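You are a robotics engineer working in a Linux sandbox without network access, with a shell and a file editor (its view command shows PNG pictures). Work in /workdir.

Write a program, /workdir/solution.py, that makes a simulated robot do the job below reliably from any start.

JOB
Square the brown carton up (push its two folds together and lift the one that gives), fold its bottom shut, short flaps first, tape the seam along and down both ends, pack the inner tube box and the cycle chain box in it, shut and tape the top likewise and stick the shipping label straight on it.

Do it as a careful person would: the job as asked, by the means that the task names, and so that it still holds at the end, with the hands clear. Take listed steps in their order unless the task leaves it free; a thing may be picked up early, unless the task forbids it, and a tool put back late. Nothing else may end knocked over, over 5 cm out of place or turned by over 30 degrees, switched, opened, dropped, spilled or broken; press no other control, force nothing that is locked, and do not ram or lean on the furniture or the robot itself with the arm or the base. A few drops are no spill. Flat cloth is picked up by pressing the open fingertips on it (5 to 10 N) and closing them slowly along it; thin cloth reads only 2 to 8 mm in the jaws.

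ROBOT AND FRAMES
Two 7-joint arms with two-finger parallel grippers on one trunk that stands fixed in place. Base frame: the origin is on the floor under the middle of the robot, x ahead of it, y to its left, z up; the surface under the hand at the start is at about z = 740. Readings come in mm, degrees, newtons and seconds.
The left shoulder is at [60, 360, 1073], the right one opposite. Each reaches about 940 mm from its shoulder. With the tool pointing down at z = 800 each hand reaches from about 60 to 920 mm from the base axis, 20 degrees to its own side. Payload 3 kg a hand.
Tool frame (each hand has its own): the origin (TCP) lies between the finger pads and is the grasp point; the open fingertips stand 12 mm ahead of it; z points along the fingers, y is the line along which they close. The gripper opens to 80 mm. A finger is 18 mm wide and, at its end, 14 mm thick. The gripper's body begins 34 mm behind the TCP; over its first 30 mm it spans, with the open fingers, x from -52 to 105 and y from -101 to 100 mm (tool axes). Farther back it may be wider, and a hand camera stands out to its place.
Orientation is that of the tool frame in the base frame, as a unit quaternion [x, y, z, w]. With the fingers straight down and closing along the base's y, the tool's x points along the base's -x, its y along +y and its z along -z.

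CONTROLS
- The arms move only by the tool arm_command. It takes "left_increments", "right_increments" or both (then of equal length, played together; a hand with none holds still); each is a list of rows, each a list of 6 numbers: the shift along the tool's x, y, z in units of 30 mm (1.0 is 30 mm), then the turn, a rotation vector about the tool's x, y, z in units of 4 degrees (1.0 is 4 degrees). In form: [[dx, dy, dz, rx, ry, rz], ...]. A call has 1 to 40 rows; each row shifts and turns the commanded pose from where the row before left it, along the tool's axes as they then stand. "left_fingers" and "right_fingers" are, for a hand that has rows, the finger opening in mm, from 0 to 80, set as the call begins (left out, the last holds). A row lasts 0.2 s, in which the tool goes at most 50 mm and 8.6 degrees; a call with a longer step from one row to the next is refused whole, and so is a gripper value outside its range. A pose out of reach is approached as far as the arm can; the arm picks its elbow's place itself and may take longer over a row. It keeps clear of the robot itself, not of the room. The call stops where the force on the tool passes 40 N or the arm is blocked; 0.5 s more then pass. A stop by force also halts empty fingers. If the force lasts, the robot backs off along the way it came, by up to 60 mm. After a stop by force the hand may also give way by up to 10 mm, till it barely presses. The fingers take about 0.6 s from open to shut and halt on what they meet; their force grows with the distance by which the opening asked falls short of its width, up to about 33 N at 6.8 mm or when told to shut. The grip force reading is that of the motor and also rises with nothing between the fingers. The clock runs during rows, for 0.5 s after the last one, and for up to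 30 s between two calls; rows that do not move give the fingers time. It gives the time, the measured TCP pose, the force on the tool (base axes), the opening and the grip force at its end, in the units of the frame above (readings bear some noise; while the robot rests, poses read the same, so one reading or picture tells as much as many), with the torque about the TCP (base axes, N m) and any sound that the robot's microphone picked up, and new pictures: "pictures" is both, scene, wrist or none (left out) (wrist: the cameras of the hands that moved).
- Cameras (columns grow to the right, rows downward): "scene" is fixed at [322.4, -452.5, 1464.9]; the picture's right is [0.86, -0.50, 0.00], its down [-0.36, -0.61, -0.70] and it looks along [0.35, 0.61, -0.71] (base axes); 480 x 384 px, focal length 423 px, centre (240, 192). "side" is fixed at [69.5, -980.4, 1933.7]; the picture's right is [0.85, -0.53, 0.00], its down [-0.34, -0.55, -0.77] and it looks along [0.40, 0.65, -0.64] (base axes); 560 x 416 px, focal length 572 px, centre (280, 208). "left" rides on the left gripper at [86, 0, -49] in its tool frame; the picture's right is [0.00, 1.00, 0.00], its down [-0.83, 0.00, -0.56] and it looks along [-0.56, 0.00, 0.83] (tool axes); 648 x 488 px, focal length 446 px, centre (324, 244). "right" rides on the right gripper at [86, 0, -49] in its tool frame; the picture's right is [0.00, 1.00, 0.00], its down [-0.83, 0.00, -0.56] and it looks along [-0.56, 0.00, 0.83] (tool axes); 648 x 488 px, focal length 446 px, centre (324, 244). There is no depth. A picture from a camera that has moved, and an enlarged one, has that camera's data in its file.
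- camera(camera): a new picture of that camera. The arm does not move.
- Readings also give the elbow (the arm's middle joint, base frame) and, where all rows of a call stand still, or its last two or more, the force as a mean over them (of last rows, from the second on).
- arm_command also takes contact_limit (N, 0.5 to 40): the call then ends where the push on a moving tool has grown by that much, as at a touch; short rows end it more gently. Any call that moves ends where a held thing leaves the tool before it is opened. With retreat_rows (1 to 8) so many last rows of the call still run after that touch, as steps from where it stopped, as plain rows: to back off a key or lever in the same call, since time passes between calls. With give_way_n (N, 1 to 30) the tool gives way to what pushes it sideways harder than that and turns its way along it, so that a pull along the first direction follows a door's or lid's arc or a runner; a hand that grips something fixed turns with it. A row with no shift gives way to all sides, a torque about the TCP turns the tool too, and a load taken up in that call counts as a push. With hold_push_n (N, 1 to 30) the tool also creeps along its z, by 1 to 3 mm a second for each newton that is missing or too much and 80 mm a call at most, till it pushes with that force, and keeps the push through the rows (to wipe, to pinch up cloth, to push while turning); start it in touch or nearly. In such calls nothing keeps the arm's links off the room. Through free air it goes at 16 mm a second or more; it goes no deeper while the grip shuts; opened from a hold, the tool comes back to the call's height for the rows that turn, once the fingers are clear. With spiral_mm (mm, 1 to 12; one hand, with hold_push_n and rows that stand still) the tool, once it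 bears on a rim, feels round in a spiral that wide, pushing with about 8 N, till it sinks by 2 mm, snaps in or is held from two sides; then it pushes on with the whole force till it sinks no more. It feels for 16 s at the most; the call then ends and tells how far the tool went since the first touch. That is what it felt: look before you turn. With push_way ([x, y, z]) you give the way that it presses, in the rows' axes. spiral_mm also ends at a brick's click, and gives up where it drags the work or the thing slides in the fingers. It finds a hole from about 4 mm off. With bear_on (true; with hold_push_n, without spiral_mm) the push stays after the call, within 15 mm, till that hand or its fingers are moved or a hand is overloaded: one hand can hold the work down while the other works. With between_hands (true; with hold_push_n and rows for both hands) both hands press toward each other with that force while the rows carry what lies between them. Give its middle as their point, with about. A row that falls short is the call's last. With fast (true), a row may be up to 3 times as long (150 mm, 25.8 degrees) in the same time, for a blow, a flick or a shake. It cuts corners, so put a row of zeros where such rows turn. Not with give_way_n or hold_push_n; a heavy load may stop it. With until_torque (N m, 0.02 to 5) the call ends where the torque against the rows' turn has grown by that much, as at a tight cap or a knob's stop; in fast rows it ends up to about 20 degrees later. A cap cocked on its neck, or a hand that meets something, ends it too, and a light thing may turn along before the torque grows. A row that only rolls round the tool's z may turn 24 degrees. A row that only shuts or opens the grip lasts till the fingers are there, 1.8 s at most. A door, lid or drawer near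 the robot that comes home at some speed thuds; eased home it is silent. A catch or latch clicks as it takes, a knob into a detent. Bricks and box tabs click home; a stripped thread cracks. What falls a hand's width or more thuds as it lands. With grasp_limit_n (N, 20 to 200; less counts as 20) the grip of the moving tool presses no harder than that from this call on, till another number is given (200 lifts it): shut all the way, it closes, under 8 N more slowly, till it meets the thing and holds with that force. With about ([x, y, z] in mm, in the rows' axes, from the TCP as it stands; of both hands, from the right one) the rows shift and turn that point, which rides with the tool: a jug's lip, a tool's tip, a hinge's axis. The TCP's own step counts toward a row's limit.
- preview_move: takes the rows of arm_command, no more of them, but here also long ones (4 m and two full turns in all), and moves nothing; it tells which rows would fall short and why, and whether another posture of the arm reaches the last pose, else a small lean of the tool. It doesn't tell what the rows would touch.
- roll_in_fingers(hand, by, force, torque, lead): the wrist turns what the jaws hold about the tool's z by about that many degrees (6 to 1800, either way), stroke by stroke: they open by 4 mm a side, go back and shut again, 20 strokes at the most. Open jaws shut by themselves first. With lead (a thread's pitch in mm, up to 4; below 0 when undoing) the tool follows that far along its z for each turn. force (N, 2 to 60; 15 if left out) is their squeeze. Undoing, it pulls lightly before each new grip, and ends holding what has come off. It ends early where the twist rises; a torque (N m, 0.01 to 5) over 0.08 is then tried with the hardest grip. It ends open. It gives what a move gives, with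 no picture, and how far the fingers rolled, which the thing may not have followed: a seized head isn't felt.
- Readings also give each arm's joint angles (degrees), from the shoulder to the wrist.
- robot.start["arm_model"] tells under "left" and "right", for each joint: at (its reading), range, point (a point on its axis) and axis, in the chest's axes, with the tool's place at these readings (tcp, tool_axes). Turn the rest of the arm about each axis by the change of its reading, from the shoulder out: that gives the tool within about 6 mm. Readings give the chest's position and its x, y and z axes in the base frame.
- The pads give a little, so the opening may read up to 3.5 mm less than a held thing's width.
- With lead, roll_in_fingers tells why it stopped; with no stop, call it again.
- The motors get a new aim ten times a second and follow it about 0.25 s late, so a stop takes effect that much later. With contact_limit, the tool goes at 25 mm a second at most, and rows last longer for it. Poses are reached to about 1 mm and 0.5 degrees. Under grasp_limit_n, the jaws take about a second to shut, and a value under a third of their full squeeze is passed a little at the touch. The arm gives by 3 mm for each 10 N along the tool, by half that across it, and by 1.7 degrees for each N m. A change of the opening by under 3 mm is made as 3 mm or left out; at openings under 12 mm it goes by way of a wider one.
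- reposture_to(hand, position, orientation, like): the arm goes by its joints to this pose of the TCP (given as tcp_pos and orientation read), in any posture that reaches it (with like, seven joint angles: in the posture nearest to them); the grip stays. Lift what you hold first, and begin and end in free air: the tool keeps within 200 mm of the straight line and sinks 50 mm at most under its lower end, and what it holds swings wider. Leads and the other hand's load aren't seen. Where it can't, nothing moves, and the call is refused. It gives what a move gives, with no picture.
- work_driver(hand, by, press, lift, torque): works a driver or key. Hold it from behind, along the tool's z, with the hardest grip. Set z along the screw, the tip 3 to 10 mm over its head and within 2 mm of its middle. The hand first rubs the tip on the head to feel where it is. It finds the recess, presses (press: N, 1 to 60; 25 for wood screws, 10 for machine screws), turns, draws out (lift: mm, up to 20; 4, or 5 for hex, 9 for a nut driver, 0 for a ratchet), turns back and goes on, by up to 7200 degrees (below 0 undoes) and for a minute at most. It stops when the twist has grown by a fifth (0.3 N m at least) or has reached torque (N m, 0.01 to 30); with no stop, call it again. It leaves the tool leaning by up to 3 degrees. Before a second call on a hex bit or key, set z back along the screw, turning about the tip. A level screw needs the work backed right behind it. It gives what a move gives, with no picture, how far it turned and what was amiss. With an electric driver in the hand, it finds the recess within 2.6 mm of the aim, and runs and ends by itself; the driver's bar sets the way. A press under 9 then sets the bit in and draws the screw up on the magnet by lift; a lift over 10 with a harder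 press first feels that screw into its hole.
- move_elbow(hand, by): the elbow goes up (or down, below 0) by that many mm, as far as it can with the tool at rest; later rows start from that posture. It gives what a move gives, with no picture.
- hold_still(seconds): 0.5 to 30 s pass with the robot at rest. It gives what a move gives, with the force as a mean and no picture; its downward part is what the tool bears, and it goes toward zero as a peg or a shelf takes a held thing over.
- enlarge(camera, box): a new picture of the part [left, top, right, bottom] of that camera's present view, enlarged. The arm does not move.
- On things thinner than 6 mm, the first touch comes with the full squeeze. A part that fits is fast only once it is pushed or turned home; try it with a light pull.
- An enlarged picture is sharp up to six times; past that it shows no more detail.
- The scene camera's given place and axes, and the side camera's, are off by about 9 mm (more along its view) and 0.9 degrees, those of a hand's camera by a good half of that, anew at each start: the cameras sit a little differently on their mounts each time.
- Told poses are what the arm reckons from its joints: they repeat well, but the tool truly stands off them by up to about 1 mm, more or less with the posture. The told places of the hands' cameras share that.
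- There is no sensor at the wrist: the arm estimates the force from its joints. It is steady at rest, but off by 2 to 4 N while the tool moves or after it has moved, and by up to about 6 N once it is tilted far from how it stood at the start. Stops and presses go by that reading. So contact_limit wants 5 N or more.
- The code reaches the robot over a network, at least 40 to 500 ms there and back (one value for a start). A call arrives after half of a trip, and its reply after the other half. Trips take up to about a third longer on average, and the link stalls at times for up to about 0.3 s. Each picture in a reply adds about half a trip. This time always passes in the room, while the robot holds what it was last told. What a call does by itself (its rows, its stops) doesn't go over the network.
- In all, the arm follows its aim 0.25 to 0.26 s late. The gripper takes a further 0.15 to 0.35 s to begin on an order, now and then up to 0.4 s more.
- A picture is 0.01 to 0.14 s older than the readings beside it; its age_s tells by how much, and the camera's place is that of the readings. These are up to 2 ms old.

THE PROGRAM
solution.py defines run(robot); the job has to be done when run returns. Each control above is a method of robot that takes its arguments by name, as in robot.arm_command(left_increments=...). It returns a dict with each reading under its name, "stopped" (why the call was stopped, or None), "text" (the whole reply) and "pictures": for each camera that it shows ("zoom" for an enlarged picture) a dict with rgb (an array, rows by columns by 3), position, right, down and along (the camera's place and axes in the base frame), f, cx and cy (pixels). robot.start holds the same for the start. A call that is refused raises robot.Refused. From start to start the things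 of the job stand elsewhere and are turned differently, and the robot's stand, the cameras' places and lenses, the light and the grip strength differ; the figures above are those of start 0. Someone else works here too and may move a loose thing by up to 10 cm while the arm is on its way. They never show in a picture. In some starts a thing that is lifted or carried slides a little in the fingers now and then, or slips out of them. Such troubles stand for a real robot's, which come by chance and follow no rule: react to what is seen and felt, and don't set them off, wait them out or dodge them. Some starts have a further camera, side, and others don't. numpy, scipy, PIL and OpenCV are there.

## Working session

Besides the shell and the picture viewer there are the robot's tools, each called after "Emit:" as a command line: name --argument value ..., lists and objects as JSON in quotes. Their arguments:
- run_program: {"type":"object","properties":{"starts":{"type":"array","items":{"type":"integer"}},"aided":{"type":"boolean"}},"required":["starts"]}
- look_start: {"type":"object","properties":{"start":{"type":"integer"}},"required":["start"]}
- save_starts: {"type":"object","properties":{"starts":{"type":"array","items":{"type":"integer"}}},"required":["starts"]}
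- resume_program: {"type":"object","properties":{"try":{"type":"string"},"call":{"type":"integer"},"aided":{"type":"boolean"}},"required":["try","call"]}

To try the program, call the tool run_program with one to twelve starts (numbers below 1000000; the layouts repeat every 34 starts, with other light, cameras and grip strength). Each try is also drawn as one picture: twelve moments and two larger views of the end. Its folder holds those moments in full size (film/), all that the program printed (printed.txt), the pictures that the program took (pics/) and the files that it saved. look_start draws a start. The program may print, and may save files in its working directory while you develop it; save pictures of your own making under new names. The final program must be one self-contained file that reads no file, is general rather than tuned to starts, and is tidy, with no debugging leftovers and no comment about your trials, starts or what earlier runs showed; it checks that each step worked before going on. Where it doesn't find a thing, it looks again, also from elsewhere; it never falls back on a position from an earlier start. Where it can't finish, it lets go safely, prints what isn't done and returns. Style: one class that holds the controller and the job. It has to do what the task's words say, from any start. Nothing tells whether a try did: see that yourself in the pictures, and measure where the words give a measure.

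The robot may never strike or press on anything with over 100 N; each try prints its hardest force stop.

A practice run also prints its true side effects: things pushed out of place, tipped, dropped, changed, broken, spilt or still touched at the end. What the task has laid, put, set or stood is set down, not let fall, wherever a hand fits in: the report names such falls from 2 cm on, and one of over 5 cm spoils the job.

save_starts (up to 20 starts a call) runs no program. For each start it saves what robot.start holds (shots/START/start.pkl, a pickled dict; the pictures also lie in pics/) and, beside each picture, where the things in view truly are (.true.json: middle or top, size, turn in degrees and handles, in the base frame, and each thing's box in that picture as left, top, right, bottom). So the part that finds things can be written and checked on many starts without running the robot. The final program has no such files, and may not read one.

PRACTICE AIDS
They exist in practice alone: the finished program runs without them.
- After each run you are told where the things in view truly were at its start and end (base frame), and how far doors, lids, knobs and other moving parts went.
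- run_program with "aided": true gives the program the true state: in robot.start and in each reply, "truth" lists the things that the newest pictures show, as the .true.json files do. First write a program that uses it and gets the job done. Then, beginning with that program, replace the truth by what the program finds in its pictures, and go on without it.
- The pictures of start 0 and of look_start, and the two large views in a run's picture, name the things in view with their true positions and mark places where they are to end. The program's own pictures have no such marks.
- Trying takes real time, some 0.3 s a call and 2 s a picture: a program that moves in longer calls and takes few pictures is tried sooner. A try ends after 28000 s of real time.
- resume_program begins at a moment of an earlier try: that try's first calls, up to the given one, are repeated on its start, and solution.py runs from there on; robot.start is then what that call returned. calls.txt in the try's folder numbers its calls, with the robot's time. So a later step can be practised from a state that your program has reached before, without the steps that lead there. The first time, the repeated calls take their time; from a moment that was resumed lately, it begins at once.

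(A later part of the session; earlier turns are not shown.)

Emit:
run_program --starts '[24,95,54,56,57,59]' --aided true

```text
start 24: the program ran to its end; ended at 1225 s after 577 calls; force stops 0; side effects: none; picture: runs/091_start24/film.png
truly, at the start (base frame, mm): brown carton middle [588.0, -319.0, 742.0], turned -58.0 degrees; inner tube box middle [739.0, -170.0, 764.0], turned -140.0 degrees; brown carton inside top [554.0, -340.0, 818.0], turned -58.0 degrees; cycle chain box middle [738.0, -43.0, 756.0], turned 21.0 degrees; shipping label middle [821.0, -228.0, 815.0], turned -141.0 degrees; brown carton left bottom flap middle [501.0, -331.0, 748.0], turned to 0.0 degrees (shut 90.0, open 0.0); brown carton front bottom flap middle [516.0, -363.0, 742.0], turned to 0.0 degrees (shut 90.0, open 0.0); brown carton left wall middle [569.0, -289.0, 748.0], turned to 2.0 degrees (shut 90.0, open 0.0); brown carton back bottom flap middle [596.0, -490.0, 751.0], turned to 0.0 degrees (shut 90.0, open 0.0); brown carton left top flap middle [637.0, -247.0, 748.0], turned to 0.0 degrees (shut 90.0, open 0.0); red tape gun middle [367.0, -625.0, 769.0], turned -40.0 degrees; brown carton right bottom flap middle [618.0, -518.0, 744.0], turned to -0.0 degrees (shut 90.0, open 0.0); brown carton back wall middle [667.0, -446.0, 751.0], turned to 178.0 degrees (shut 90.0, open 0.0); brown carton front top flap middle [659.0, -275.0, 742.0], turned to 0.0 degrees (shut 90.0, open 0.0); brown carton back top flap middle [738.0, -402.0, 751.0], turned to 0.0 degrees (shut 90.0, open 0.0); label feeder middle [838.0, -248.0, 777.0], turned -141.0 degrees
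truly, at the end (base frame, mm): brown carton middle [575.0, -273.0, 787.0], turned -14.0 degrees; inner tube box middle [536.0, -341.0, 770.0], turned -105.0 degrees; brown carton inside top [556.0, -347.0, 748.0], turned -14.0 degrees; cycle chain box middle [588.0, -358.0, 763.0], turned -105.0 degrees; shipping label middle [549.0, -307.0, 835.0], turned -105.0 degrees; brown carton left top flap middle [488.0, -329.0, 829.0], turned to 90.0 degrees (shut 90.0, open 0.0); brown carton front top flap middle [566.0, -310.0, 833.0], turned to 90.3 degrees (shut 90.0, open 0.0); brown carton back top flap middle [552.0, -386.0, 833.0], turned to 90.3 degrees (shut 90.0, open 0.0); brown carton left wall middle [450.0, -321.0, 787.0], turned to 87.7 degrees (shut 90.0, open 0.0); brown carton right top flap middle [630.0, -367.0, 829.0], turned to 90.0 degrees (shut 90.0, open 0.0); brown carton left bottom flap middle [488.0, -329.0, 745.0], turned to 89.7 degrees (shut 90.0, open 0.0); brown carton back wall middle [543.0, -423.0, 787.0], turned to 92.3 degrees (shut 90.0, open 0.0); brown carton front bottom flap middle [566.0, -310.0, 742.0], turned to 90.0 degrees (shut 90.0, open 0.0); brown carton right wall middle [667.0, -376.0, 787.0], turned to 87.7 degrees (shut 90.0, open 0.0); brown carton back bottom flap middle [552.0, -386.0, 742.0], turned to 90.0 degrees (shut 90.0, open 0.0); label feeder middle [838.0, -248.0, 777.0], turned -141.0 degrees
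truly, parts that move: brown carton left bottom flap turns from 90 (shut) to 0 (open) degrees: 0 at the start, 0 to 116 on the way, 89.7 at the end; brown carton front bottom flap turns from 90 (shut) to 0 (open) degrees: 0 at the start, 0 to 90.3 on the way, 90 at the end; brown carton left wall turns from 90 (shut) to 0 (open) degrees: 2 at the start, 2 to 135 on the way, 87.7 at the end; brown carton back bottom flap turns from 90 (shut) to 0 (open) degrees: 0 at the start, -1.9 to 90.3 on the way, 90 at the end; brown carton left top flap turns from 90 (shut) to 0 (open) degrees: 0 at the start, 0 to 114.6 on the way, 90 at the end; brown carton right bottom flap turns from 90 (shut) to 0 (open) degrees: -0 at the start, -0 to 116.3 on the way, 89.7 at the end; brown carton back wall turns from 90 (shut) to 0 (open) degrees: 178 at the start, 45 to 178 on the way, 92.3 at the end; brown carton front top flap turns from 90 (shut) to 0 (open) degrees: 0 at the start, -1.8 to 90.3 on the way, 90.3 at the end
The job is done.

start 95: the program ran to its end; ended at 3420 s after 1771 calls; force stops 0; side effects: none; picture: runs/091_start95/film.png
truly, at the start (base frame, mm): inner tube box middle [775.0, -56.0, 764.0], turned -166.0 degrees; brown carton inside top [640.0, -344.0, 818.0], turned -127.0 degrees; cycle chain box middle [641.0, -112.0, 756.0], turned 58.0 degrees; shipping label middle [841.0, -168.0, 815.0], turned -136.0 degrees; brown carton back bottom flap middle [514.0, -437.0, 751.0], turned to 0.0 degrees (shut 90.0, open 0.0); brown carton right bottom flap middle [496.0, -467.0, 744.0], turned to -0.0 degrees (shut 90.0, open 0.0); brown carton back wall middle [581.0, -488.0, 751.0], turned to 178.0 degrees (shut 90.0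, open 0.0); brown carton right wall middle [559.0, -516.0, 744.0], turned to 2.0 degrees (shut 90.0, open 0.0); brown carton front bottom flap middle [604.0, -317.0, 742.0], turned to 0.0 degrees (shut 90.0, open 0.0); brown carton left bottom flap middle [629.0, -292.0, 748.0], turned to 0.0 degrees (shut 90.0, open 0.0); red tape gun middle [367.0, -625.0, 769.0], turned -40.0 degrees; brown carton back top flap middle [647.0, -538.0, 751.0], turned to 0.0 degrees (shut 90.0, open 0.0); brown carton left wall middle [692.0, -340.0, 748.0], turned to 2.0 degrees (shut 90.0, open 0.0); brown carton right top flap middle [623.0, -564.0, 744.0], turned to -0.0 degrees (shut 90.0, open 0.0); brown carton front top flap middle [738.0, -419.0, 742.0], turned to 0.0 degrees (shut 90.0, open 0.0); brown carton left top flap middle [756.0, -388.0, 748.0], turned to 0.0 degrees (shut 90.0, open 0.0)
truly, at the end (base frame, mm): brown carton middle [580.0, -391.0, 787.0], turned 173.0 degrees; inner tube box middle [625.0, -314.0, 771.0], turned 83.0 degrees; brown carton inside top [589.0, -314.0, 748.0], turned 173.0 degrees; cycle chain box middle [558.0, -312.0, 762.0], turned -95.0 degrees; shipping label middle [841.0, -168.0, 815.0], turned -136.0 degrees; brown carton right top flap middle [514.0, -304.0, 829.0], turned to 89.9 degrees (shut 90.0, open 0.0); brown carton front top flap middle [585.0, -353.0, 833.0], turned to 90.1 degrees (shut 90.0, open 0.0); brown carton right wall middle [476.0, -301.0, 787.0], turned to 87.9 degrees (shut 90.0, open 0.0); brown carton back top flap middle [589.0, -275.0, 833.0], turned to 90.2 degrees (shut 90.0, open 0.0); brown carton left top flap middle [660.0, -324.0, 829.0], turned to 89.9 degrees (shut 90.0, open 0.0);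 brown carton back wall middle [594.0, -237.0, 787.0], turned to 92.1 degrees (shut 90.0, open 0.0); brown carton back bottom flap middle [589.0, -275.0, 742.0], turned to 90.0 degrees (shut 90.0, open 0.0); brown carton front bottom flap middle [585.0, -353.0, 742.0], turned to 90.0 degrees (shut 90.0, open 0.0); brown carton left wall middle [698.0, -327.0, 787.0], turned to 87.9 degrees (shut 90.0, open 0.0); red tape gun middle [380.0, -636.0, 769.0], turned -36.0 degrees
truly, parts that move: brown carton back bottom flap turns from 90 (shut) to 0 (open) degrees: 0 at the start, -2 to 90.3 on the way, 90 at the end; brown carton right bottom flap turns from 90 (shut) to 0 (open) degrees: -0 at the start, -0 to 115.7 on the way, 89.7 at the end; brown carton back wall turns from 90 (shut) to 0 (open) degrees: 178 at the start, 45 to 178 on the way, 92.1 at the end; brown carton right wall turns from 90 (shut) to 0 (open) degrees: 2 at the start, 2 to 135 on the way, 87.9 at the end; brown carton front bottom flap turns from 90 (shut) to 0 (open) degrees: 0 at the start, -2.9 to 90.3 on the way, 90 at the end; brown carton left bottom flap turns from 90 (shut) to 0 (open) degrees: 0 at the start, 0 to 115.6 on the way, 89.7 at the end; brown carton back top flap turns from 90 (shut) to 0 (open) degrees: 0 at the start, -2.5 to 90.3 on the way, 90.2 at the end; brown carton left wall turns from 90 (shut) to 0 (open) degrees: 2 at the start, 2 to 135 on the way, 87.9 at the end
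While inspecting the bottom's tape, the flaps stand open; looking again.
While taping the bottom, a move fell short: stopped in row 14 (right hand): the held thing left the tool; the commanded pose is now the measured one; looking again.
While inspecting the bottom's tape, the flaps stand open; looking again.
While inspecting the bottom's tape, a stretch of the seam or of an end is bare; looking again.
While inspecting the bottom's tape, a stretch of the seam or of an end is bare; looking again.
While inspecting the top's tape, a stretch of the seam or of an end is bare; looking again.
While inspecting the top's tape, a stretch of the seam or of an end is bare; looking again.
While inspecting the top's tape, a stretch of the seam or of an end is bare; looking again.
While inspecting the top's tape, a stretch of the seam or of an end is bare; looking again.
While inspecting the top's tape, a stretch of the seam or of an end is bare; looking again.
While inspecting the top's tape, a stretch of the seam or of an end is bare; looking again.
While inspecting the top's tape, a stretch of the seam or of an end is bare; looking again.
Not done: taping the top and what follows it (it failed again and again).

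start 54: the program ran to its end; ended at 1421 s after 747 calls; force stops 1, the hardest at 40 N; side effects: none; picture: runs/091_start54/film.png
truly, at the start (base frame, mm): brown carton middle [609.0, 109.0, 742.0], turned -83.0 degrees; inner tube box middle [694.0, 325.0, 764.0], turned 107.0 degrees; brown carton inside top [570.0, 104.0, 818.0], turned -83.0 degrees; cycle chain box middle [670.0, 443.0, 756.0], turned 164.0 degrees; shipping label middle [819.0, 414.0, 815.0], turned -116.0 degrees; brown carton back bottom flap middle [544.0, -50.0, 751.0], turned to 0.0 degrees (shut 90.0, open 0.0); brown carton front bottom flap middle [526.0, 99.0, 742.0], turned to 0.0 degrees (shut 90.0, open 0.0); brown carton back wall middle [627.0, -40.0, 751.0], turned to 178.0 degrees (shut 90.0, open 0.0); brown carton left bottom flap middle [525.0, 134.0, 748.0], turned to 0.0 degrees (shut 90.0, open 0.0); brown carton left wall middle [605.0, 144.0, 748.0], turned to 2.0 degrees (shut 90.0, open 0.0); label feeder middle [842.0, 402.0, 777.0], turned -116.0 degrees; brown carton left top flap middle [684.0, 154.0, 748.0], turned to 0.0 degrees (shut 90.0, open 0.0); brown carton back top flap middle [711.0, -29.0, 751.0], turned to 0.0 degrees (shut 90.0, open 0.0)
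truly, at the end (base frame, mm): brown carton middle [605.0, -12.0, 787.0], turned 161.0 degrees; inner tube box middle [658.0, 50.0, 771.0], turned 69.0 degrees; brown carton inside top [630.0, 60.0, 748.0], turned 161.0 degrees; cycle chain box middle [599.0, 71.0, 762.0], turned -109.0 degrees; shipping label middle [598.0, 38.0, 835.0], turned -109.0 degrees; brown carton right top flap middle [559.0, 87.0, 829.0], turned to 89.9 degrees (shut 90.0, open 0.0); brown carton back top flap middle [638.0, 98.0, 833.0], turned to 90.2 degrees (shut 90.0, open 0.0); brown carton front top flap middle [618.0, 24.0, 833.0], turned to 90.2 degrees (shut 90.0, open 0.0); brown carton right wall middle [522.0, 98.0, 787.0], turned to 87.6 degrees (shut 90.0, open 0.0); brown carton left top flap middle [697.0, 35.0, 829.0], turned to 89.9 degrees (shut 90.0, open 0.0); brown carton back wall middle [650.0, 134.0, 787.0], turned to 92.4 degrees (shut 90.0, open 0.0); red tape gun middle [705.0, -234.0, 769.0], turned 5.0 degrees; brown carton right bottom flap middle [559.0, 87.0, 745.0], turned to 89.7 degrees (shut 90.0, open 0.0); brown carton left wall middle [733.0, 24.0, 787.0], turned to 87.6 degrees (shut 90.0, open 0.0); brown carton back bottom flap middle [638.0, 98.0, 742.0], turned to 90.0 degrees (shut 90.0, open 0.0); brown carton front bottom flap middle [618.0, 24.0, 742.0], turned to 90.0 degrees (shut 90.0, open 0.0)
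truly, parts that move: brown carton back bottom flap turns from 90 (shut) to 0 (open) degrees: 0 at the start, -1.9 to 90.3 on the way, 90 at the end; brown carton front bottom flap turns from 90 (shut) to 0 (open) degrees: 0 at the start, 0 to 90.3 on the way, 90 at the end; brown carton back wall turns from 90 (shut) to 0 (open) degrees: 178 at the start, 45 to 178 on the way, 92.4 at the end; brown carton left bottom flap turns from 90 (shut) to 0 (open) degrees: 0 at the start, 0 to 115.7 on the way, 89.7 at the end; brown carton left wall turns from 90 (shut) to 0 (open) degrees: 2 at the start, 2 to 135 on the way, 87.6 at the end; brown carton left top flap turns from 90 (shut) to 0 (open) degrees: 0 at the start, 0 to 114.4 on the way, 89.9 at the end; brown carton back top flap turns from 90 (shut) to 0 (open) degrees: 0 at the start, -1.8 to 90.3 on the way, 90.2 at the end; brown carton front top flap turns from 90 (shut) to 0 (open) degrees: 0 at the start, -0.4 to 90.3 on the way, 90.2 at the end
While packing the inner tube box, the left hand is empty; looking again.
While packing the cycle chain box, a move fell short: stopped in row 2 (left hand): the force on the tool passed its limit at 40 N (the readings are from after the stop);
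The job is done.

start 56: the program ran to its end; ended at 1283 s after 568 calls; force stops 0; side effects: none; picture: runs/091_start56/film.png
truly, at the start (base frame, mm): brown carton middle [698.0, 140.0, 742.0], turned -93.0 degrees; inner tube box middle [675.0, 319.0, 764.0], turned -164.0 degrees; brown carton inside top [658.0, 142.0, 818.0], turned -93.0 degrees; cycle chain box middle [551.0, 395.0, 756.0], turned -94.0 degrees; shipping label middle [823.0, 363.0, 815.0], turned -69.0 degrees; brown carton back bottom flap middle [606.0, -5.0, 751.0], turned to 0.0 degrees (shut 90.0, open 0.0); brown carton right bottom flap middle [608.0, -40.0, 744.0], turned to -0.0 degrees (shut 90.0, open 0.0); brown carton left bottom flap middle [620.0, 179.0, 748.0], turned to 0.0 degrees (shut 90.0, open 0.0); brown carton front bottom flap middle [614.0, 145.0, 742.0], turned to 0.0 degrees (shut 90.0, open 0.0); brown carton back wall middle [690.0, -10.0, 751.0], turned to 178.0 degrees (shut 90.0, open 0.0); brown carton left wall middle [700.0, 175.0, 748.0], turned to 2.0 degrees (shut 90.0, open 0.0)
truly, at the end (base frame, mm): brown carton middle [659.0, 132.0, 787.0], turned -25.0 degrees; inner tube box middle [602.0, 75.0, 771.0], turned 66.0 degrees; brown carton inside top [626.0, 63.0, 748.0], turned -25.0 degrees; cycle chain box middle [657.0, 48.0, 763.0], turned 65.0 degrees; shipping label middle [596.0, 39.0, 835.0], turned -116.0 degrees; brown carton left top flap middle [563.0, 94.0, 829.0], turned to 89.9 degrees (shut 90.0, open 0.0); brown carton back top flap middle [616.0, 25.0, 833.0], turned to 90.2 degrees (shut 90.0, open 0.0); brown carton left wall middle [528.0, 109.0, 787.0], turned to 87.4 degrees (shut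 90.0, open 0.0); brown carton right top flap middle [695.0, 29.0, 829.0], turned to 89.9 degrees (shut 90.0, open 0.0); brown carton front top flap middle [643.0, 98.0, 833.0], turned to 90.2 degrees (shut 90.0, open 0.0); brown carton back wall middle [600.0, -9.0, 787.0], turned to 92.6 degrees (shut 90.0, open 0.0); brown carton right wall middle [731.0, 14.0, 787.0], turned to 87.4 degrees (shut 90.0, open 0.0); brown carton left bottom flap middle [563.0, 94.0, 745.0], turned to 89.7 degrees (shut 90.0, open 0.0); brown carton back bottom flap middle [616.0, 25.0, 742.0], turned to 90.0 degrees (shut 90.0, open 0.0); red tape gun middle [706.0, -230.0, 769.0], turned 5.0 degrees; brown carton front bottom flap middle [643.0, 98.0, 742.0], turned to 90.0 degrees (shut 90.0, open 0.0)
truly, parts that move: brown carton back bottom flap turns from 90 (shut) to 0 (open) degrees: 0 at the start, -1.9 to 90.3 on the way, 90 at the end; brown carton right bottom flap turns from 90 (shut) to 0 (open) degrees: -0 at the start, -0 to 115.6 on the way, 89.7 at the end; brown carton left bottom flap turns from 90 (shut) to 0 (open) degrees: 0 at the start, 0 to 116.1 on the way, 89.7 at the end; brown carton front bottom flap turns from 90 (shut) to 0 (open) degrees: 0 at the start, -0.2 to 90.3 on the way, 90 at the end; brown carton back wall turns from 90 (shut) to 0 (open) degrees: 178 at the start, 45 to 178 on the way, 92.6 at the end; brown carton left wall turns from 90 (shut) to 0 (open) degrees: 2 at the start, 2 to 135 on the way, 87.4 at the end; brown carton left top flap turns from 90 (shut) to 0 (open) degrees: 0 at the start, 0 to 114.3 on the way, 89.9 at the end; brown carton front top flap turns from 90 (shut) to 0 (open) degrees: 0 at the start, -0.8 to 90.3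 on the way, 90.2 at the end
The job is done.

start 57: the program ran to its end; ended at 1433 s after 710 calls; force stops 0; side effects: none; picture: runs/091_start57/film.png
truly, at the start (base frame, mm): brown carton middle [628.0, 145.0, 742.0], turned -90.0 degrees; inner tube box middle [645.0, 334.0, 764.0], turned 100.0 degrees; brown carton inside top [588.0, 145.0, 818.0], turned -90.0 degrees; cycle chain box middle [490.0, 351.0, 756.0], turned -120.0 degrees; shipping label middle [733.0, 385.0, 815.0], turned -90.0 degrees; brown carton back wall middle [628.0, -5.0, 751.0], turned to 178.0 degrees (shut 90.0, open 0.0); brown carton back bottom flap middle [544.0, -5.0, 751.0], turned to 0.0 degrees (shut 90.0, open 0.0); brown carton back top flap middle [712.0, -5.0, 751.0], turned to 0.0 degrees (shut 90.0, open 0.0); brown carton front bottom flap middle [544.0, 145.0, 742.0], turned to 0.0 degrees (shut 90.0, open 0.0); brown carton left wall middle [628.0, 180.0, 748.0], turned to 2.0 degrees (shut 90.0, open 0.0); brown carton front top flap middle [712.0, 145.0, 742.0], turned to 0.0 degrees (shut 90.0, open 0.0); brown carton left bottom flap middle [548.0, 180.0, 748.0], turned to 0.0 degrees (shut 90.0, open 0.0); brown carton left top flap middle [708.0, 180.0, 748.0], turned to 0.0 degrees (shut 90.0, open 0.0); red tape gun middle [652.0, -233.0, 769.0], turned 5.0 degrees; carton leaflet middle [997.0, 70.0, 873.0], turned -90.0 degrees; label feeder middle [759.0, 385.0, 777.0], turned -90.0 degrees
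truly, at the end (base frame, mm): brown carton middle [558.0, -57.0, 787.0], turned 179.0 degrees; brown carton inside top [559.0, 19.0, 748.0], turned 179.0 degrees; cycle chain box middle [532.0, 18.0, 762.0], turned -92.0 degrees; shipping label middle [546.0, 54.0, 835.0], turned -91.0 degrees; brown carton right top flap middle [489.0, 19.0, 829.0], turned to 90.0 degrees (shut 90.0, open 0.0); brown carton front top flap middle [559.0, -19.0, 833.0], turned to 90.2 degrees (shut 90.0, open 0.0); brown carton right wall middle [451.0, 21.0, 787.0], turned to 92.4 degrees (shut 90.0, open 0.0); brown carton back top flap middle [567.0, 58.0, 833.0], turned to 90.3 degrees (shut 90.0, open 0.0); brown carton left top flap middle [636.0, 20.0, 829.0], turned to 90.0 degrees (shut 90.0, open 0.0); brown carton back wall middle [567.0, 96.0, 787.0], turned to 87.6 degrees (shut 90.0, open 0.0); brown carton left wall middle [675.0, 18.0, 787.0], turned to 92.4 degrees (shut 90.0, open 0.0); brown carton front bottom flap middle [559.0, -19.0, 742.0], turned to 90.0 degrees (shut 90.0, open 0.0); brown carton left bottom flap middle [636.0, 20.0, 745.0], turned to 89.7 degrees (shut 90.0, open 0.0); brown carton back bottom flap middle [567.0, 58.0, 742.0], turned to 90.0 degrees (shut 90.0, open 0.0); red tape gun middle [656.0, -234.0, 769.0], turned 4.0 degrees
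truly, parts that move: brown carton back wall turns from 90 (shut) to 0 (open) degrees: 178 at the start, 45 to 178 on the way, 87.6 at the end; brown carton back bottom flap turns from 90 (shut) to 0 (open) degrees: 0 at the start, -1.9 to 90.3 on the way, 90 at the end; brown carton back top flap turns from 90 (shut) to 0 (open) degrees: 0 at the start, -0.7 to 90.3 on the way, 90.3 at the end; brown carton front bottom flap turns from 90 (shut) to 0 (open) degrees: 0 at the start, -0.6 to 90.3 on the way, 90 at the end; brown carton left wall turns from 90 (shut) to 0 (open) degrees: 2 at the start, 2 to 135 on the way, 92.4 at the end; brown carton front top flap turns from 90 (shut) to 0 (open) degrees: 0 at the start, -2 to 90.3 on the way, 90.2 at the end; brown carton left bottom flap turns from 90 (shut) to 0 (open) degrees: 0 at the start, 0 to 116.1 on the way, 89.7 at the end; brown carton left top flap turns from 90 (shut) to 0 (open) degrees: 0 at the start, 0 to 114.8 on the way, 90 at the end
While taping the top, a move fell short: stopped in row 10 (right hand): the held thing left the tool; the commanded pose is now the measured one; looking again.
While putting the tape gun back, the tape gun is not where it was; looking again.
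The job is done.

start 59: the program ran to its end; ended at 1495 s after 638 calls; force stops 0; side effects: none; picture: runs/091_start59/film.png
truly, at the start (base frame, mm): brown carton middle [401.0, 177.0, 742.0], turned -82.0 degrees; inner tube box middle [438.0, 481.0, 764.0], turned 105.0 degrees; brown carton inside top [362.0, 172.0, 818.0], turned -82.0 degrees; cycle chain box middle [387.0, 363.0, 756.0], turned 4.0 degrees; shipping label middle [632.0, 455.0, 815.0], turned -89.0 degrees; carton leaflet middle [807.0, 11.0, 873.0], turned -95.0 degrees; brown carton back top flap middle [506.0, 41.0, 751.0], turned to 0.0 degrees (shut 90.0, open 0.0); brown carton right top flap middle [507.0, 6.0, 744.0], turned to -0.0 degrees (shut 90.0, open 0.0); brown carton back wall middle [423.0, 29.0, 751.0], turned to 178.0 degrees (shut 90.0, open 0.0); red tape gun middle [502.0, -183.0, 769.0], turned 5.0 degrees; brown carton right wall middle [428.0, -6.0, 744.0], turned to 2.0 degrees (shut 90.0, open 0.0); brown carton front top flap middle [484.0, 189.0, 742.0], turned to 0.0 degrees (shut 90.0, open 0.0); brown carton left top flap middle [475.0, 223.0, 748.0], turned to 0.0 degrees (shut 90.0, open 0.0); brown carton left wall middle [396.0, 212.0, 748.0], turned to 2.0 degrees (shut 90.0, open 0.0); brown carton back bottom flap middle [340.0, 17.0, 751.0], turned to 0.0 degrees (shut 90.0, open 0.0); brown carton right bottom flap middle [349.0, -17.0, 744.0], turned to -0.0 degrees (shut 90.0, open 0.0)
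truly, at the end (base frame, mm): brown carton middle [438.0, 218.0, 787.0], turned 10.0 degrees; brown carton inside top [451.0, 142.0, 748.0], turned 10.0 degrees; cycle chain box middle [481.0, 148.0, 763.0], turned -81.0 degrees; shipping label middle [426.0, 173.0, 835.0], turned -81.0 degrees; brown carton back top flap middle [452.0, 103.0, 833.0], turned to 90.2 degrees (shut 90.0, open 0.0); brown carton left top flap middle [376.0, 128.0, 829.0], turned to 89.9 degrees (shut 90.0, open 0.0); brown carton front top flap middle [445.0, 180.0, 833.0], turned to 90.3 degrees (shut 90.0, open 0.0); brown carton right top flap middle [521.0, 156.0, 829.0], turned to 90.0 degrees (shut 90.0, open 0.0); brown carton back wall middle [458.0, 65.0, 787.0], turned to 87.8 degrees (shut 90.0, open 0.0); brown carton left wall middle [338.0, 123.0, 787.0], turned to 92.2 degrees (shut 90.0, open 0.0); brown carton right wall middle [558.0, 160.0, 787.0], turned to 92.2 degrees (shut 90.0, open 0.0); brown carton back bottom flap middle [452.0, 103.0, 742.0], turned to 90.0 degrees (shut 90.0, open 0.0); brown carton left bottom flap middle [376.0, 128.0, 745.0], turned to 89.7 degrees (shut 90.0, open 0.0); brown carton front bottom flap middle [445.0, 180.0, 742.0], turned to 90.0 degrees (shut 90.0, open 0.0); red tape gun middle [505.0, -185.0, 769.0], turned 5.0 degrees
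truly, parts that move: brown carton back top flap turns from 90 (shut) to 0 (open) degrees: 0 at the start, -1.8 to 90.3 on the way, 90.2 at the end; brown carton right top flap turns from 90 (shut) to 0 (open) degrees: -0 at the start, -0 to 115.7 on the way, 90 at the end; brown carton back wall turns from 90 (shut) to 0 (open) degrees: 178 at the start, 45 to 178 on the way, 87.8 at the end; brown carton right wall turns from 90 (shut) to 0 (open) degrees: 2 at the start, 2 to 135 on the way, 92.2 at the end; brown carton front top flap turns from 90 (shut) to 0 (open) degrees: 0 at the start, -1.2 to 90.3 on the way, 90.3 at the end; brown carton left top flap turns from 90 (shut) to 0 (open) degrees: 0 at the start, 0 to 115.4 on the way, 89.9 at the end; brown carton left wall turns from 90 (shut) to 0 (open) degrees: 2 at the start, 2 to 135 on the way, 92.2 at the end; brown carton back bottom flap turns from 90 (shut) to 0 (open) degrees: 0 at the start, -1.9 to 90.3 on the way, 90 at the end
The job is done.
```

```bash
cd /workdir && ls && wc -l src/*.py && cat tools/log.sh && tools/log.sh 091_start95 | head -150
```

```text
exp.py
exp_pack.py
kin.py
lib0.py
pics
runs
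shots
solution.py
src
src_w6
start0
tools
v
   205 src/1_head.py
   100 src/1b_looks.py
   461 src/2_arm.py
   323 src/3_eyes.py
   270 src/4_script.py
   476 src/5_job.py
     3 src/9_tail.py
   128 src/dev.py
  1966 total
#!/bin/bash
# log.sh RUN : the dev log without the per-move lines
sed -E 's/ *[lr]\[[^]]*\]([lr]\[[^]]*\])? #[0-9]* L \[[^]]*\] F\[[^]]*\] o[0-9]* R \[[^]]*\] F\[[^]]*\] o[0-9]*//g; s/ 0\.00//g' /workdir/runs/$1*/log.txt | grep -v '^ *$'
<inner [ 11.4 -11.7] 9.2><cycle [-14.7   8.9] 4.6><label [ 25.7 -15.8] -0.3><tape  [ 0.3 14.7] 2.8>
    C q0.39 on its side (627,-421|-127.0) sh -2 [1 0 0 0]   #20
<inner [ -5.  -11.9] 6.5><cycle [ 4.7 -0.1] -0.5><label [-8.9  2. ] -0.2><tape  [ 1.6 -3.8] -0.2>
    C q0.94 on its side (627,-429|-127.2) sh 1 [0 3 0 0]  err [-0.8  0.8  1.4] lw=2 rw=2 #34
== squaring the carton #34 t57 cpu18
  slide the carton: 291/294 score 18 #36 {77/81}
    C q0.89 on its side (496,-361|-127.2) sh 2 [0 2 0 0]  err [0.7 1.2 0.9] lw=2 #49
== squaring the carton #49 t113 cpu62
  square the carton: 0/1 score 2 #52 {123/126}{93/93}
    C q0.84 on its side (494,-362|-127.3) sh 83 [-1  2  0  0]  err [-0.6  0.6  0. ] lw=83 rw=83 #72
== standing the carton up, bottom uppermost #72 t201 cpu106
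  stand the carton up: 59/80 score 15 #76 {154/160}
    C q0.88 standing (581,-310|-0.3) sh 82 [-1 -2  4 -1]  err [-1.3  0.2  0.5] lw=83 rw=83 #91
== folding the bottom's short flaps #91 t263 cpu129
  fold the short flaps: 0/1 score 19 #94 {128/226}{168/204}
    C q0.89 standing (582,-312|0.2) sh 89 [ 1 -4 67 68]  err [-1.9  0.7  0.5] lbf=69 lw=89 rbf=69 rw=89 #109
== folding the bottom's long flaps #109 t304 cpu130
  fold the long flaps: 0/4 score 4 #112 {186/237}{175/277}
    C q0.87 standing (585,-311|-0.2) sh 89 [53 51 81 86]  err [-0.7 -0.4  0.5] Kbf=53 fbf=52 lbf=88 lw=89 rbf=88 rw=89 #144
== taping the bottom #144 t393 cpu133
  turn the carton: 20/21 score 19 #148 {107/111}{125/128}
    C q0.69 standing (586,-305|87.3) sh 88 [52 51 81 80]  err [ 0.2 -1.4  0.5] Kbf=53 fbf=52 lw=87 rw=87 #166
    C q0.67 standing (586,-305|87.3) sh 88 [52 51 82 81]  err [ 0.3 -1.5  0.5] Kbf=53 fbf=52 lw=87 rw=87 #166
== taping the bottom #166 t447 cpu150
<tape  [1.1 0.6] 0.0>  take the tape gun: 0/1 score 16 #176 {104/117}  tape the seam: 2/9 score 4 #219 (gun [ -2.1  -0.  -11.4]){248/280}[l 15.3>18.5 +2mm o-1.4][r 3.7>3.7 +0mm o+0.3][r 0.8>8.9 +4mm o+0.0][l 17.8>22.3 +3mm o+0.1][r 3.9>4.4 +3mm o+0.6]  put the tape gun back: 0/1 score 16 #261 {120/120}
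    C q0.81 standing (587,-308|87.0) sh 88 [54 51 90 83]  err [-1.2 -1.   0.5] Kbf=53 fbf=52 lw=88 rw=88 #274
== inspecting the bottom's tape #274 t646 cpu153
While inspecting the bottom's tape, the flaps stand open; looking again.
    C q0.84 standing (587,-309|87.8) sh 87 [53 50 84 83]  err [-1.2 -0.5  0.5] Kbf=53 fbf=52 lw=88 rw=88 #280
== taping the bottom #280 t654 cpu154
<tape  [ 1.6 -0.6] 0.2>  take the tape gun: 0/1 score 18 #288 {117/119}(thud1)   !stop #294 L [ 364 -180 1168] F[ 1 -2  2] o70 R [ 332 -619  967] F[1 0 0] o0
[] [ 80.5   3.  -18.4 104.5  -8.   60.2  35.6] [ 28.1 -61.3 -71.2 152.4 -60.4  72.8  40.6]
While taping the bottom, a move fell short: stopped in row 14 (right hand): the held thing left the tool; the commanded pose is now the measured one; looking again.
    C q0.88 standing (587,-309|87.4) sh 88 [52 50 81 83]  err [-1.1 -0.8  0.5] Kbf=53 fbf=52 lw=88 #301
== putting the tape gun back #301 t693 cpu156
<tape  [ 2.3 -1.3] -0.9><tape  [0.7 1.5] -0.4>  take the tape gun: 0/1 score 18 #316 {98/105}  put the tape gun back: 0/1 score 18 #324 {115/117}
    C q0.87 standing (587,-309|87.6) sh 88 [52 49 81 84]  err [-1.1 -0.6  0.5] Kbf=53 fbf=52 lw=88 #339
== taping the bottom #339 t759 cpu158
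<tape  [ 1.2 -0.6] 0.6>  take the tape gun: 0/1 score 18 #347 {116/118}  tape the seam: 2/9 score 3 #385 (gun [ -3.5   0.2 -10.6]){267/280}[l 17.1>17.1 +0mm o-1.5][r 2.9>3.0 +4mm o+0.7][r -0.9>9.8 +6mm o+0.0][l 14.0>23.6 +7mm o-0.1][r 0.7>4.6 +16mm o+0.0]  put the tape gun back: 0/1 score 17 #432 {117/117}
    C q0.86 standing (595,-309|86.8) sh 88 [53 52 89 90]  err [-1.6  1.3  0.5] Kbf=53 fbf=53 lw=88 #445
== inspecting the bottom's tape #445 t942 cpu161
While inspecting the bottom's tape, the flaps stand open; looking again.
    C q0.82 standing (595,-307|86.7) sh 88 [53 51 89 89]  err [-1.2 -0.5  0.5] Kbf=53 fbf=53 lw=88 rw=88 #451
== taping the bottom #451 t949 cpu162
<tape  [ 1.6 -0.7] 0.2>  take the tape gun: 0/1 score 18 #459 {116/119}  tape the seam: 8/9 score 7 #500 (gun [ -3.2   0.4 -10.7]){285/311}[l 15.5>18.9 +2mm o-1.7][r 3.2>3.3 +4mm o+0.6][r 1.0>10.5 +6mm o+0.0][l 16.0>22.2 +4mm o-1.2][r 1.7>5.6 +7mm o+0.2]  put the tape gun back: 0/1 score 18 #544 {119/119}
    C q0.77 standing (592,-313|87.2) sh 87 [53 88 86 90]  err [-1.2 -0.8  0.5] Kbf=53 fbf=53 lw=88 rw=88 #556
== inspecting the bottom's tape #556 t1129 cpu165
 -0.01/-0.23While inspecting the bottom's tape, a stretch of the seam or of an end is bare; looking again.
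    C q0.79 standing (592,-313|86.9) sh 88 [53 90 81 90]  err [-0.6 -0.9  0.5] Kbf=53 fbf=53 lw=88 rw=88 #569
== taping the bottom #569 t1154 cpu166
<tape  [1.6 0.2] 0.8>  take the tape gun: 0/1 score 18 #579 {117/119}  tape the seam: 8/9 score 7 #615 (gun [ -3.7  -0.5 -11.9]){218/251}[l 17.1>17.1 +0mm o-1.2][r 3.4>2.8 +4mm o+0.6][r 0.3>11.4 +8mm o+0.0][l 12.5>21.5 +7mm o-0.5][r -0.2>5.3 +6mm o+0.4]  put the tape gun back: 0/1 score 18 #658 {119/120}
    C q0.75 standing (590,-314|87.2) sh 88 [53 91 80 83]  err [-0.3 -1.   0.5] Kbf=53 fbf=53 lw=88 rw=88 #670
== inspecting the bottom's tape #670 t1336 cpu170
 -0.01/-0.45While inspecting the bottom's tape, a stretch of the seam or of an end is bare; looking again.
    C q0.78 standing (589,-314|87.4) sh 88 [54 51 83 82]  err [ 0.2 -1.7  0.5] Kbf=53 fbf=53 lw=88 rw=88 #681
== taping the bottom #681 t1354 cpu171
<tape  [1.  0.4] -0.4>  take the tape gun: 0/1 score 18 #691 {117/119}  tape the seam: 2/9 score 1 #733 (gun [-1.3 -0.1  0.3]){246/275}[l 18.8>18.8 +0mm o-1.5](rip1)[r 4.1>4.1 +0mm o+0.4](rip1)[r 9.2>9.2 +0mm o+0.0](rip1)(rip6)(rip1)[l 20.6>20.6 +0mm o+0.3](rip1)[r 3.8>3.8 +0mm o+0.7](rip2)(snap1)  put the tape gun back: 0/1 score 17 #794 {119/120}
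    C q0.84 standing (591,-313|87.5) sh 87 [85 84 90 82]  err [-1.6  0.   0.5] lw=88 rw=88 #806
== inspecting the bottom's tape #806 t1567 cpu176
 0.20/0.05 0.13/0.06 0.04/0.10 -0.03/0.16 0.55/-0.10 0.53/-0.11 0.59/-0.15 0.60/-0.15 0.60/-0.13 0.60/-0.07 0.68/0.04 0.63/0.01
    C q0.81 standing (591,-313|87.5) sh 87 [90 90 90 90]  err [-1.5 -0.   0.5] lw=88 rw=88 #823
== turning the carton over #823 t1595 cpu177
  lay the carton down: 1/12 score 14 #826 {101/164}{148/169}
    C q0.82 on its end (576,-325|68.0) sh 93 [1 1 1 0]  err [-0.9  0.6  0.1] lw=88 #846
== standing the carton up, top uppermost #846 t1665 cpu204
  stand the carton up: 64/72 score 17 #850 {80/80}
    C q0.92 standing (541,-353|-0.4) sh 92 [ 1 -1  0  1]  err [-1.3  0.1 -0.2] lw=88 rw=88 #868
== packing the inner tube box #868 t1726 cpu219
<inner [0.2 2.4] -0.4>  pack the inner tube box: 87/112 score 1 #876 {63/104}
    C q0.86 standing (539,-353|0.2) sh 92 [ 1 -1 -1  1]  err [-0.2  0.7 -0.2] lw=88 rw=88 #897
== packing the cycle chain box #897 t1788 cpu222
<cycle [-2.1  0. ] -0.6>  pack the cycle chain box: 24/48 score 19 #906 {77/95}(thud1)
    C q0.93 standing (540,-352|-0.1) sh 92 [ 1 -1  0  1]  err [-0.8  0.4 -0.2] lw=88 rw=88 #928
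== folding the top's short flaps #928 t1849 cpu225
  fold the short flaps: 0/1 score 19 #930 {67/137}{120/128}
    C q0.91 standing (540,-352|-0.3) sh 92 [ 0 -2 68 71]  err [-0.8  0.2 -0.2] ltf=69 lw=88 rtf=68 rw=88 #946
== folding the top's long flaps #946 t1892 cpu226
  fold the long flaps: 0/4 score 10 #949 {129/196}{168/224}
    C q0.95 standing (540,-352|-0.5) sh 93 [54 50 83 79]  err [-0.  -0.4 -0.2] Ktf=53 ftf=52 lw=88 rw=88 #982
== taping the top #982 t1984 cpu229
  turn the carton: 2/9 score 19 #986 {100/100}{139/139}
    C q0.88 standing (585,-312|82.6) sh 93 [53 48 83 77]  err [-0.  -0.3 -0.2] Ktf=53 ftf=52 lw=88 rw=88 #1004
== taping the top #1004 t2031 cpu235
<tape  [ 2.3 -0.4] 0.7>  take the tape gun: 0/1 score 18 #1012 {113/115}  tape the seam: 2/9 score 6 #1048 (gun [-1.6 -0.1 -0.1]){267/273}[l 17.3>17.3 +0mm o-1.0](rip1)[r 3.6>3.6 +0mm o+0.6](rip1 snap1)[r 8.4>10.6 +1mm o+0.0](rip1)(rip6)(rip1)[l 16.4>21.4 +3mm o+0.6](rip1)[r 3.8>3.8 +0mm o+0.3](rip3 snap1)(snap1)  put the tape gun back: 0/1 score 18 #1083 {120/122}
    C q0.89 standing (586,-312|82.8) sh 92 [85 86 90 89]  err [-0.9 -0.1 -0.2] rw=88 #1095
== inspecting the top's tape #1095 t2197 cpu238
 0.21/-0.01 0.10/0.08 -0.05/0.24 -0.18/0.36 0.01/0.00While inspecting the top's tape, a stretch of the seam or of an end is bare; looking again.
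    C q0.89 standing (586,-312|82.7) sh 92 [85 86 90 88]  err [-0.6 -0.1 -0.2] rw=88 #1108
== taping the top #1108 t2221 cpu239
<tape  [ 1.5 -0.1] 0.6>  take the tape gun: 0/1 score 18 #1117 {115/118}  tape the seam: 2/9 score 6 #1156 (gun [-1.2 -0.3  0.9]){193/193}[l 15.7>19.3 +2mm o+0.0](rip1)[r 3.4>3.4 +0mm o+0.6](rip1 snap1)[r 7.5>10.7 +2mm o+0.0](rip1)(rip6)(rip1)[l 20.0>23.6 +2mm o+0.6](rip1)[r 5.6>5.6 +0mm o+0.4](rip3 snap1)(rip1)(snap1)  put the tape gun back: 0/1 score 18 #1194 {118/120}
    C q0.89 standing (586,-312|82.6) sh 92 [85 86 84 84]  err [-0.4 -0.  -0.2] lw=88 rw=88 #1206
== inspecting the top's tape #1206 t2400 cpu242
 0.21/-0.00 0.11/0.08 -0.03/0.22 -0.16/0.32 0.03/-0.03While inspecting the top's tape, a stretch of the seam or of an end is bare; looking again.
    C q0.92 standing (585,-312|82.5) sh 92 [82 84 84 78]  err [ 0.3 -0.3 -0.2] lw=88 rw=88 #1220
== taping the top #1220 t2426 cpu243
<tape  [1.2 0.6] -0.1>  take the tape gun: 0/1 score 18 #1231 {116/118}  tape the seam: 2/9 score 6 #1267 (gun [-2.6 -0.4 -7.5]){195/200}[l 16.0>19.6 +2mm o+0.5][r 3.4>4.0 +4mm o+0.6][r 6.0>10.1 +2mm o+0.0][l 19.0>22.3 +2mm o-0.2][r 3.7>6.6 +3mm o+0.3]  put the tape gun back: 0/1 score 18 #1307 {101/118}
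    C q0.90 standing (587,-313|82.8) sh 92 [85 87 90 90]  err [-0.6 -0.3 -0.2] lw=88 rw=88 #1319
== inspecting the top's tape #1319 t2609 cpu247
 0.22/-0.01 0.21/0.02 0.12/0.09 0.08/0.09 0.05/-0.03While inspecting the top's tape, a stretch of the seam or of an end is bare; looking again.
    C q0.93 standing (586,-313|82.4) sh 92 [82 83 82 90]  err [-0.3 -0.1 -0.2] lw=88 rw=88 #1330
== taping the top #1330 t2627 cpu247
<tape  [1.6 0.4] 0.7>  take the tape gun: 0/1 score 18 #1339 {117/118}  tape the seam: 2/9 score 6 #1368 (gun [ -3.6  -0.2 -11.1]){214/219}[l 18.2>18.2 +0mm o+0.6][r 4.1>4.5 +5mm o+0.6][r -0.1>8.8 +7mm o+0.0][l 17.2>22.3 +3mm o-0.2][r -0.3>4.9 +8mm o+0.3]  put the tape gun back: 0/1 score 18 #1410 {117/117}
    C q0.92 standing (587,-313|82.7) sh 92 [83 83 84 89]  err [-0.5 -0.6 -0.2] lw=88 rw=88 #1422
== inspecting the top's tape #1422 t2798 cpu251
 0.24/-0.01 0.20/0.02 0.11/0.08 0.08/0.09 0.05/-0.02While inspecting the top's tape, a stretch of the seam or of an end is bare; looking again.
    C q0.93 standing (586,-313|82.5) sh 92 [80 82 82 89]  err [-0.2 -0.2 -0.2] lw=88 rw=88 #1434
== taping the top #1434 t2816 cpu251
<tape  [1.7 0.8] -0.3>  take the tape gun: 0/1 score 18 #1443 {117/120}  tape the seam: 2/9 score 6 #1483 (gun [ -3.2   0.  -10.8]){218/224}[l 17.0>17.0 +0mm o-0.1][r 1.3>2.0 +4mm o+0.4][r 0.0>9.7 +6mm o+0.0][l 13.1>23.3 +7mm o-0.7][r 0.5>5.0 +4mm o+0.0]  put the tape gun back: 0/1 score 18 #1524 {118/119}
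    C q0.90 standing (587,-313|82.8) sh 92 [85 86 83 83]  err [-0.8 -0.4 -0.2] lw=88 rw=88 #1536
== inspecting the top's tape #1536 t2994 cpu254
 0.22/-0.01 0.11/0.08 -0.03/0.22 -0.17/0.33 0.01/-0.03While inspecting the top's tape, a stretch of the seam or of an end is bare; looking again.
    C q0.90 standing (587,-313|82.9) sh 92 [85 86 83 84]  err [-0.6 -0.4 -0.2] rw=88 #1549
== taping the top #1549 t3019 cpu255
<tape  [ 2.  -0.3] -0.2>  take the tape gun: 0/1 score 18 #1559 {117/119}  tape the seam: 2/9 score 7 #1594 (gun [ -3.2  -0.2 -10.8]){199/201}[l 19.7>19.7 +0mm o-0.2][r 3.6>4.4 +6mm o+0.6][r 0.9>9.2 +4mm o+0.0][l 16.4>21.8 +3mm o-0.8][r 1.1>5.1 +4mm o+0.0]  put the tape gun back: 0/1 score 18 #1634 {115/117}
    C q0.90 standing (587,-314|82.9) sh 92 [85 86 90 84]  err [-0.6  0.1 -0.2] rw=88 #1646
== inspecting the top's tape #1646 t3196 cpu259
 0.23/-0.02 0.18/0.02 0.11/0.10 0.10/0.11 0.09/-0.05While inspecting the top's tape, a stretch of the seam or of an end is bare; looking again.
    C q0.92 standing (586,-313|82.6) sh 92 [80 82 89 84]  err [-0.3 -0.1 -0.2] lw=88 rw=88 #1657
== taping the top #1657 t3214 cpu260
<tape  [1.3 0.8] 0.3>  take the tape gun: 0/1 score 19 #1666 {116/118}  tape the seam: 2/9 score 6 #1708 (gun [-2.7  0.2 -1.2]){213/219}[l 15.3>18.6 +2mm o-0.4](rip1)[r 4.1>4.1 +0mm o+0.4](rip1 snap1)[r 4.5>10.7 +4mm o+0.2](rip1)(rip5)(rip1)[l 20.3>20.3 +0mm o+0.5](rip1)[r 5.4>5.4 +0mm o+0.1](rip2 snap1)(rip1)(snap1)  put the tape gun back: 0/1 score 18 #1746 {114/120}
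    C q0.88 standing (588,-314|82.9) sh 92 [85 85 84 83]  err [-0.5 -0.4 -0.2] lw=88 rw=88 #1758
== inspecting the top's tape #1758 t3395 cpu263
 0.24/-0.02 0.17/0.05 0.12/0.09 0.08/0.09 0.04/-0.04While inspecting the top's tape, a stretch of the seam or of an end is bare; looking again.
    C q0.89 standing (587,-314|82.8) sh 92 [85 86 83 83]  err [-0.3 -0.4 -0.2] lw=88 rw=88 #1771
== taping the top #1771 t3420 cpu264
Not done: taping the top and what follows it (it failed again and again).
```

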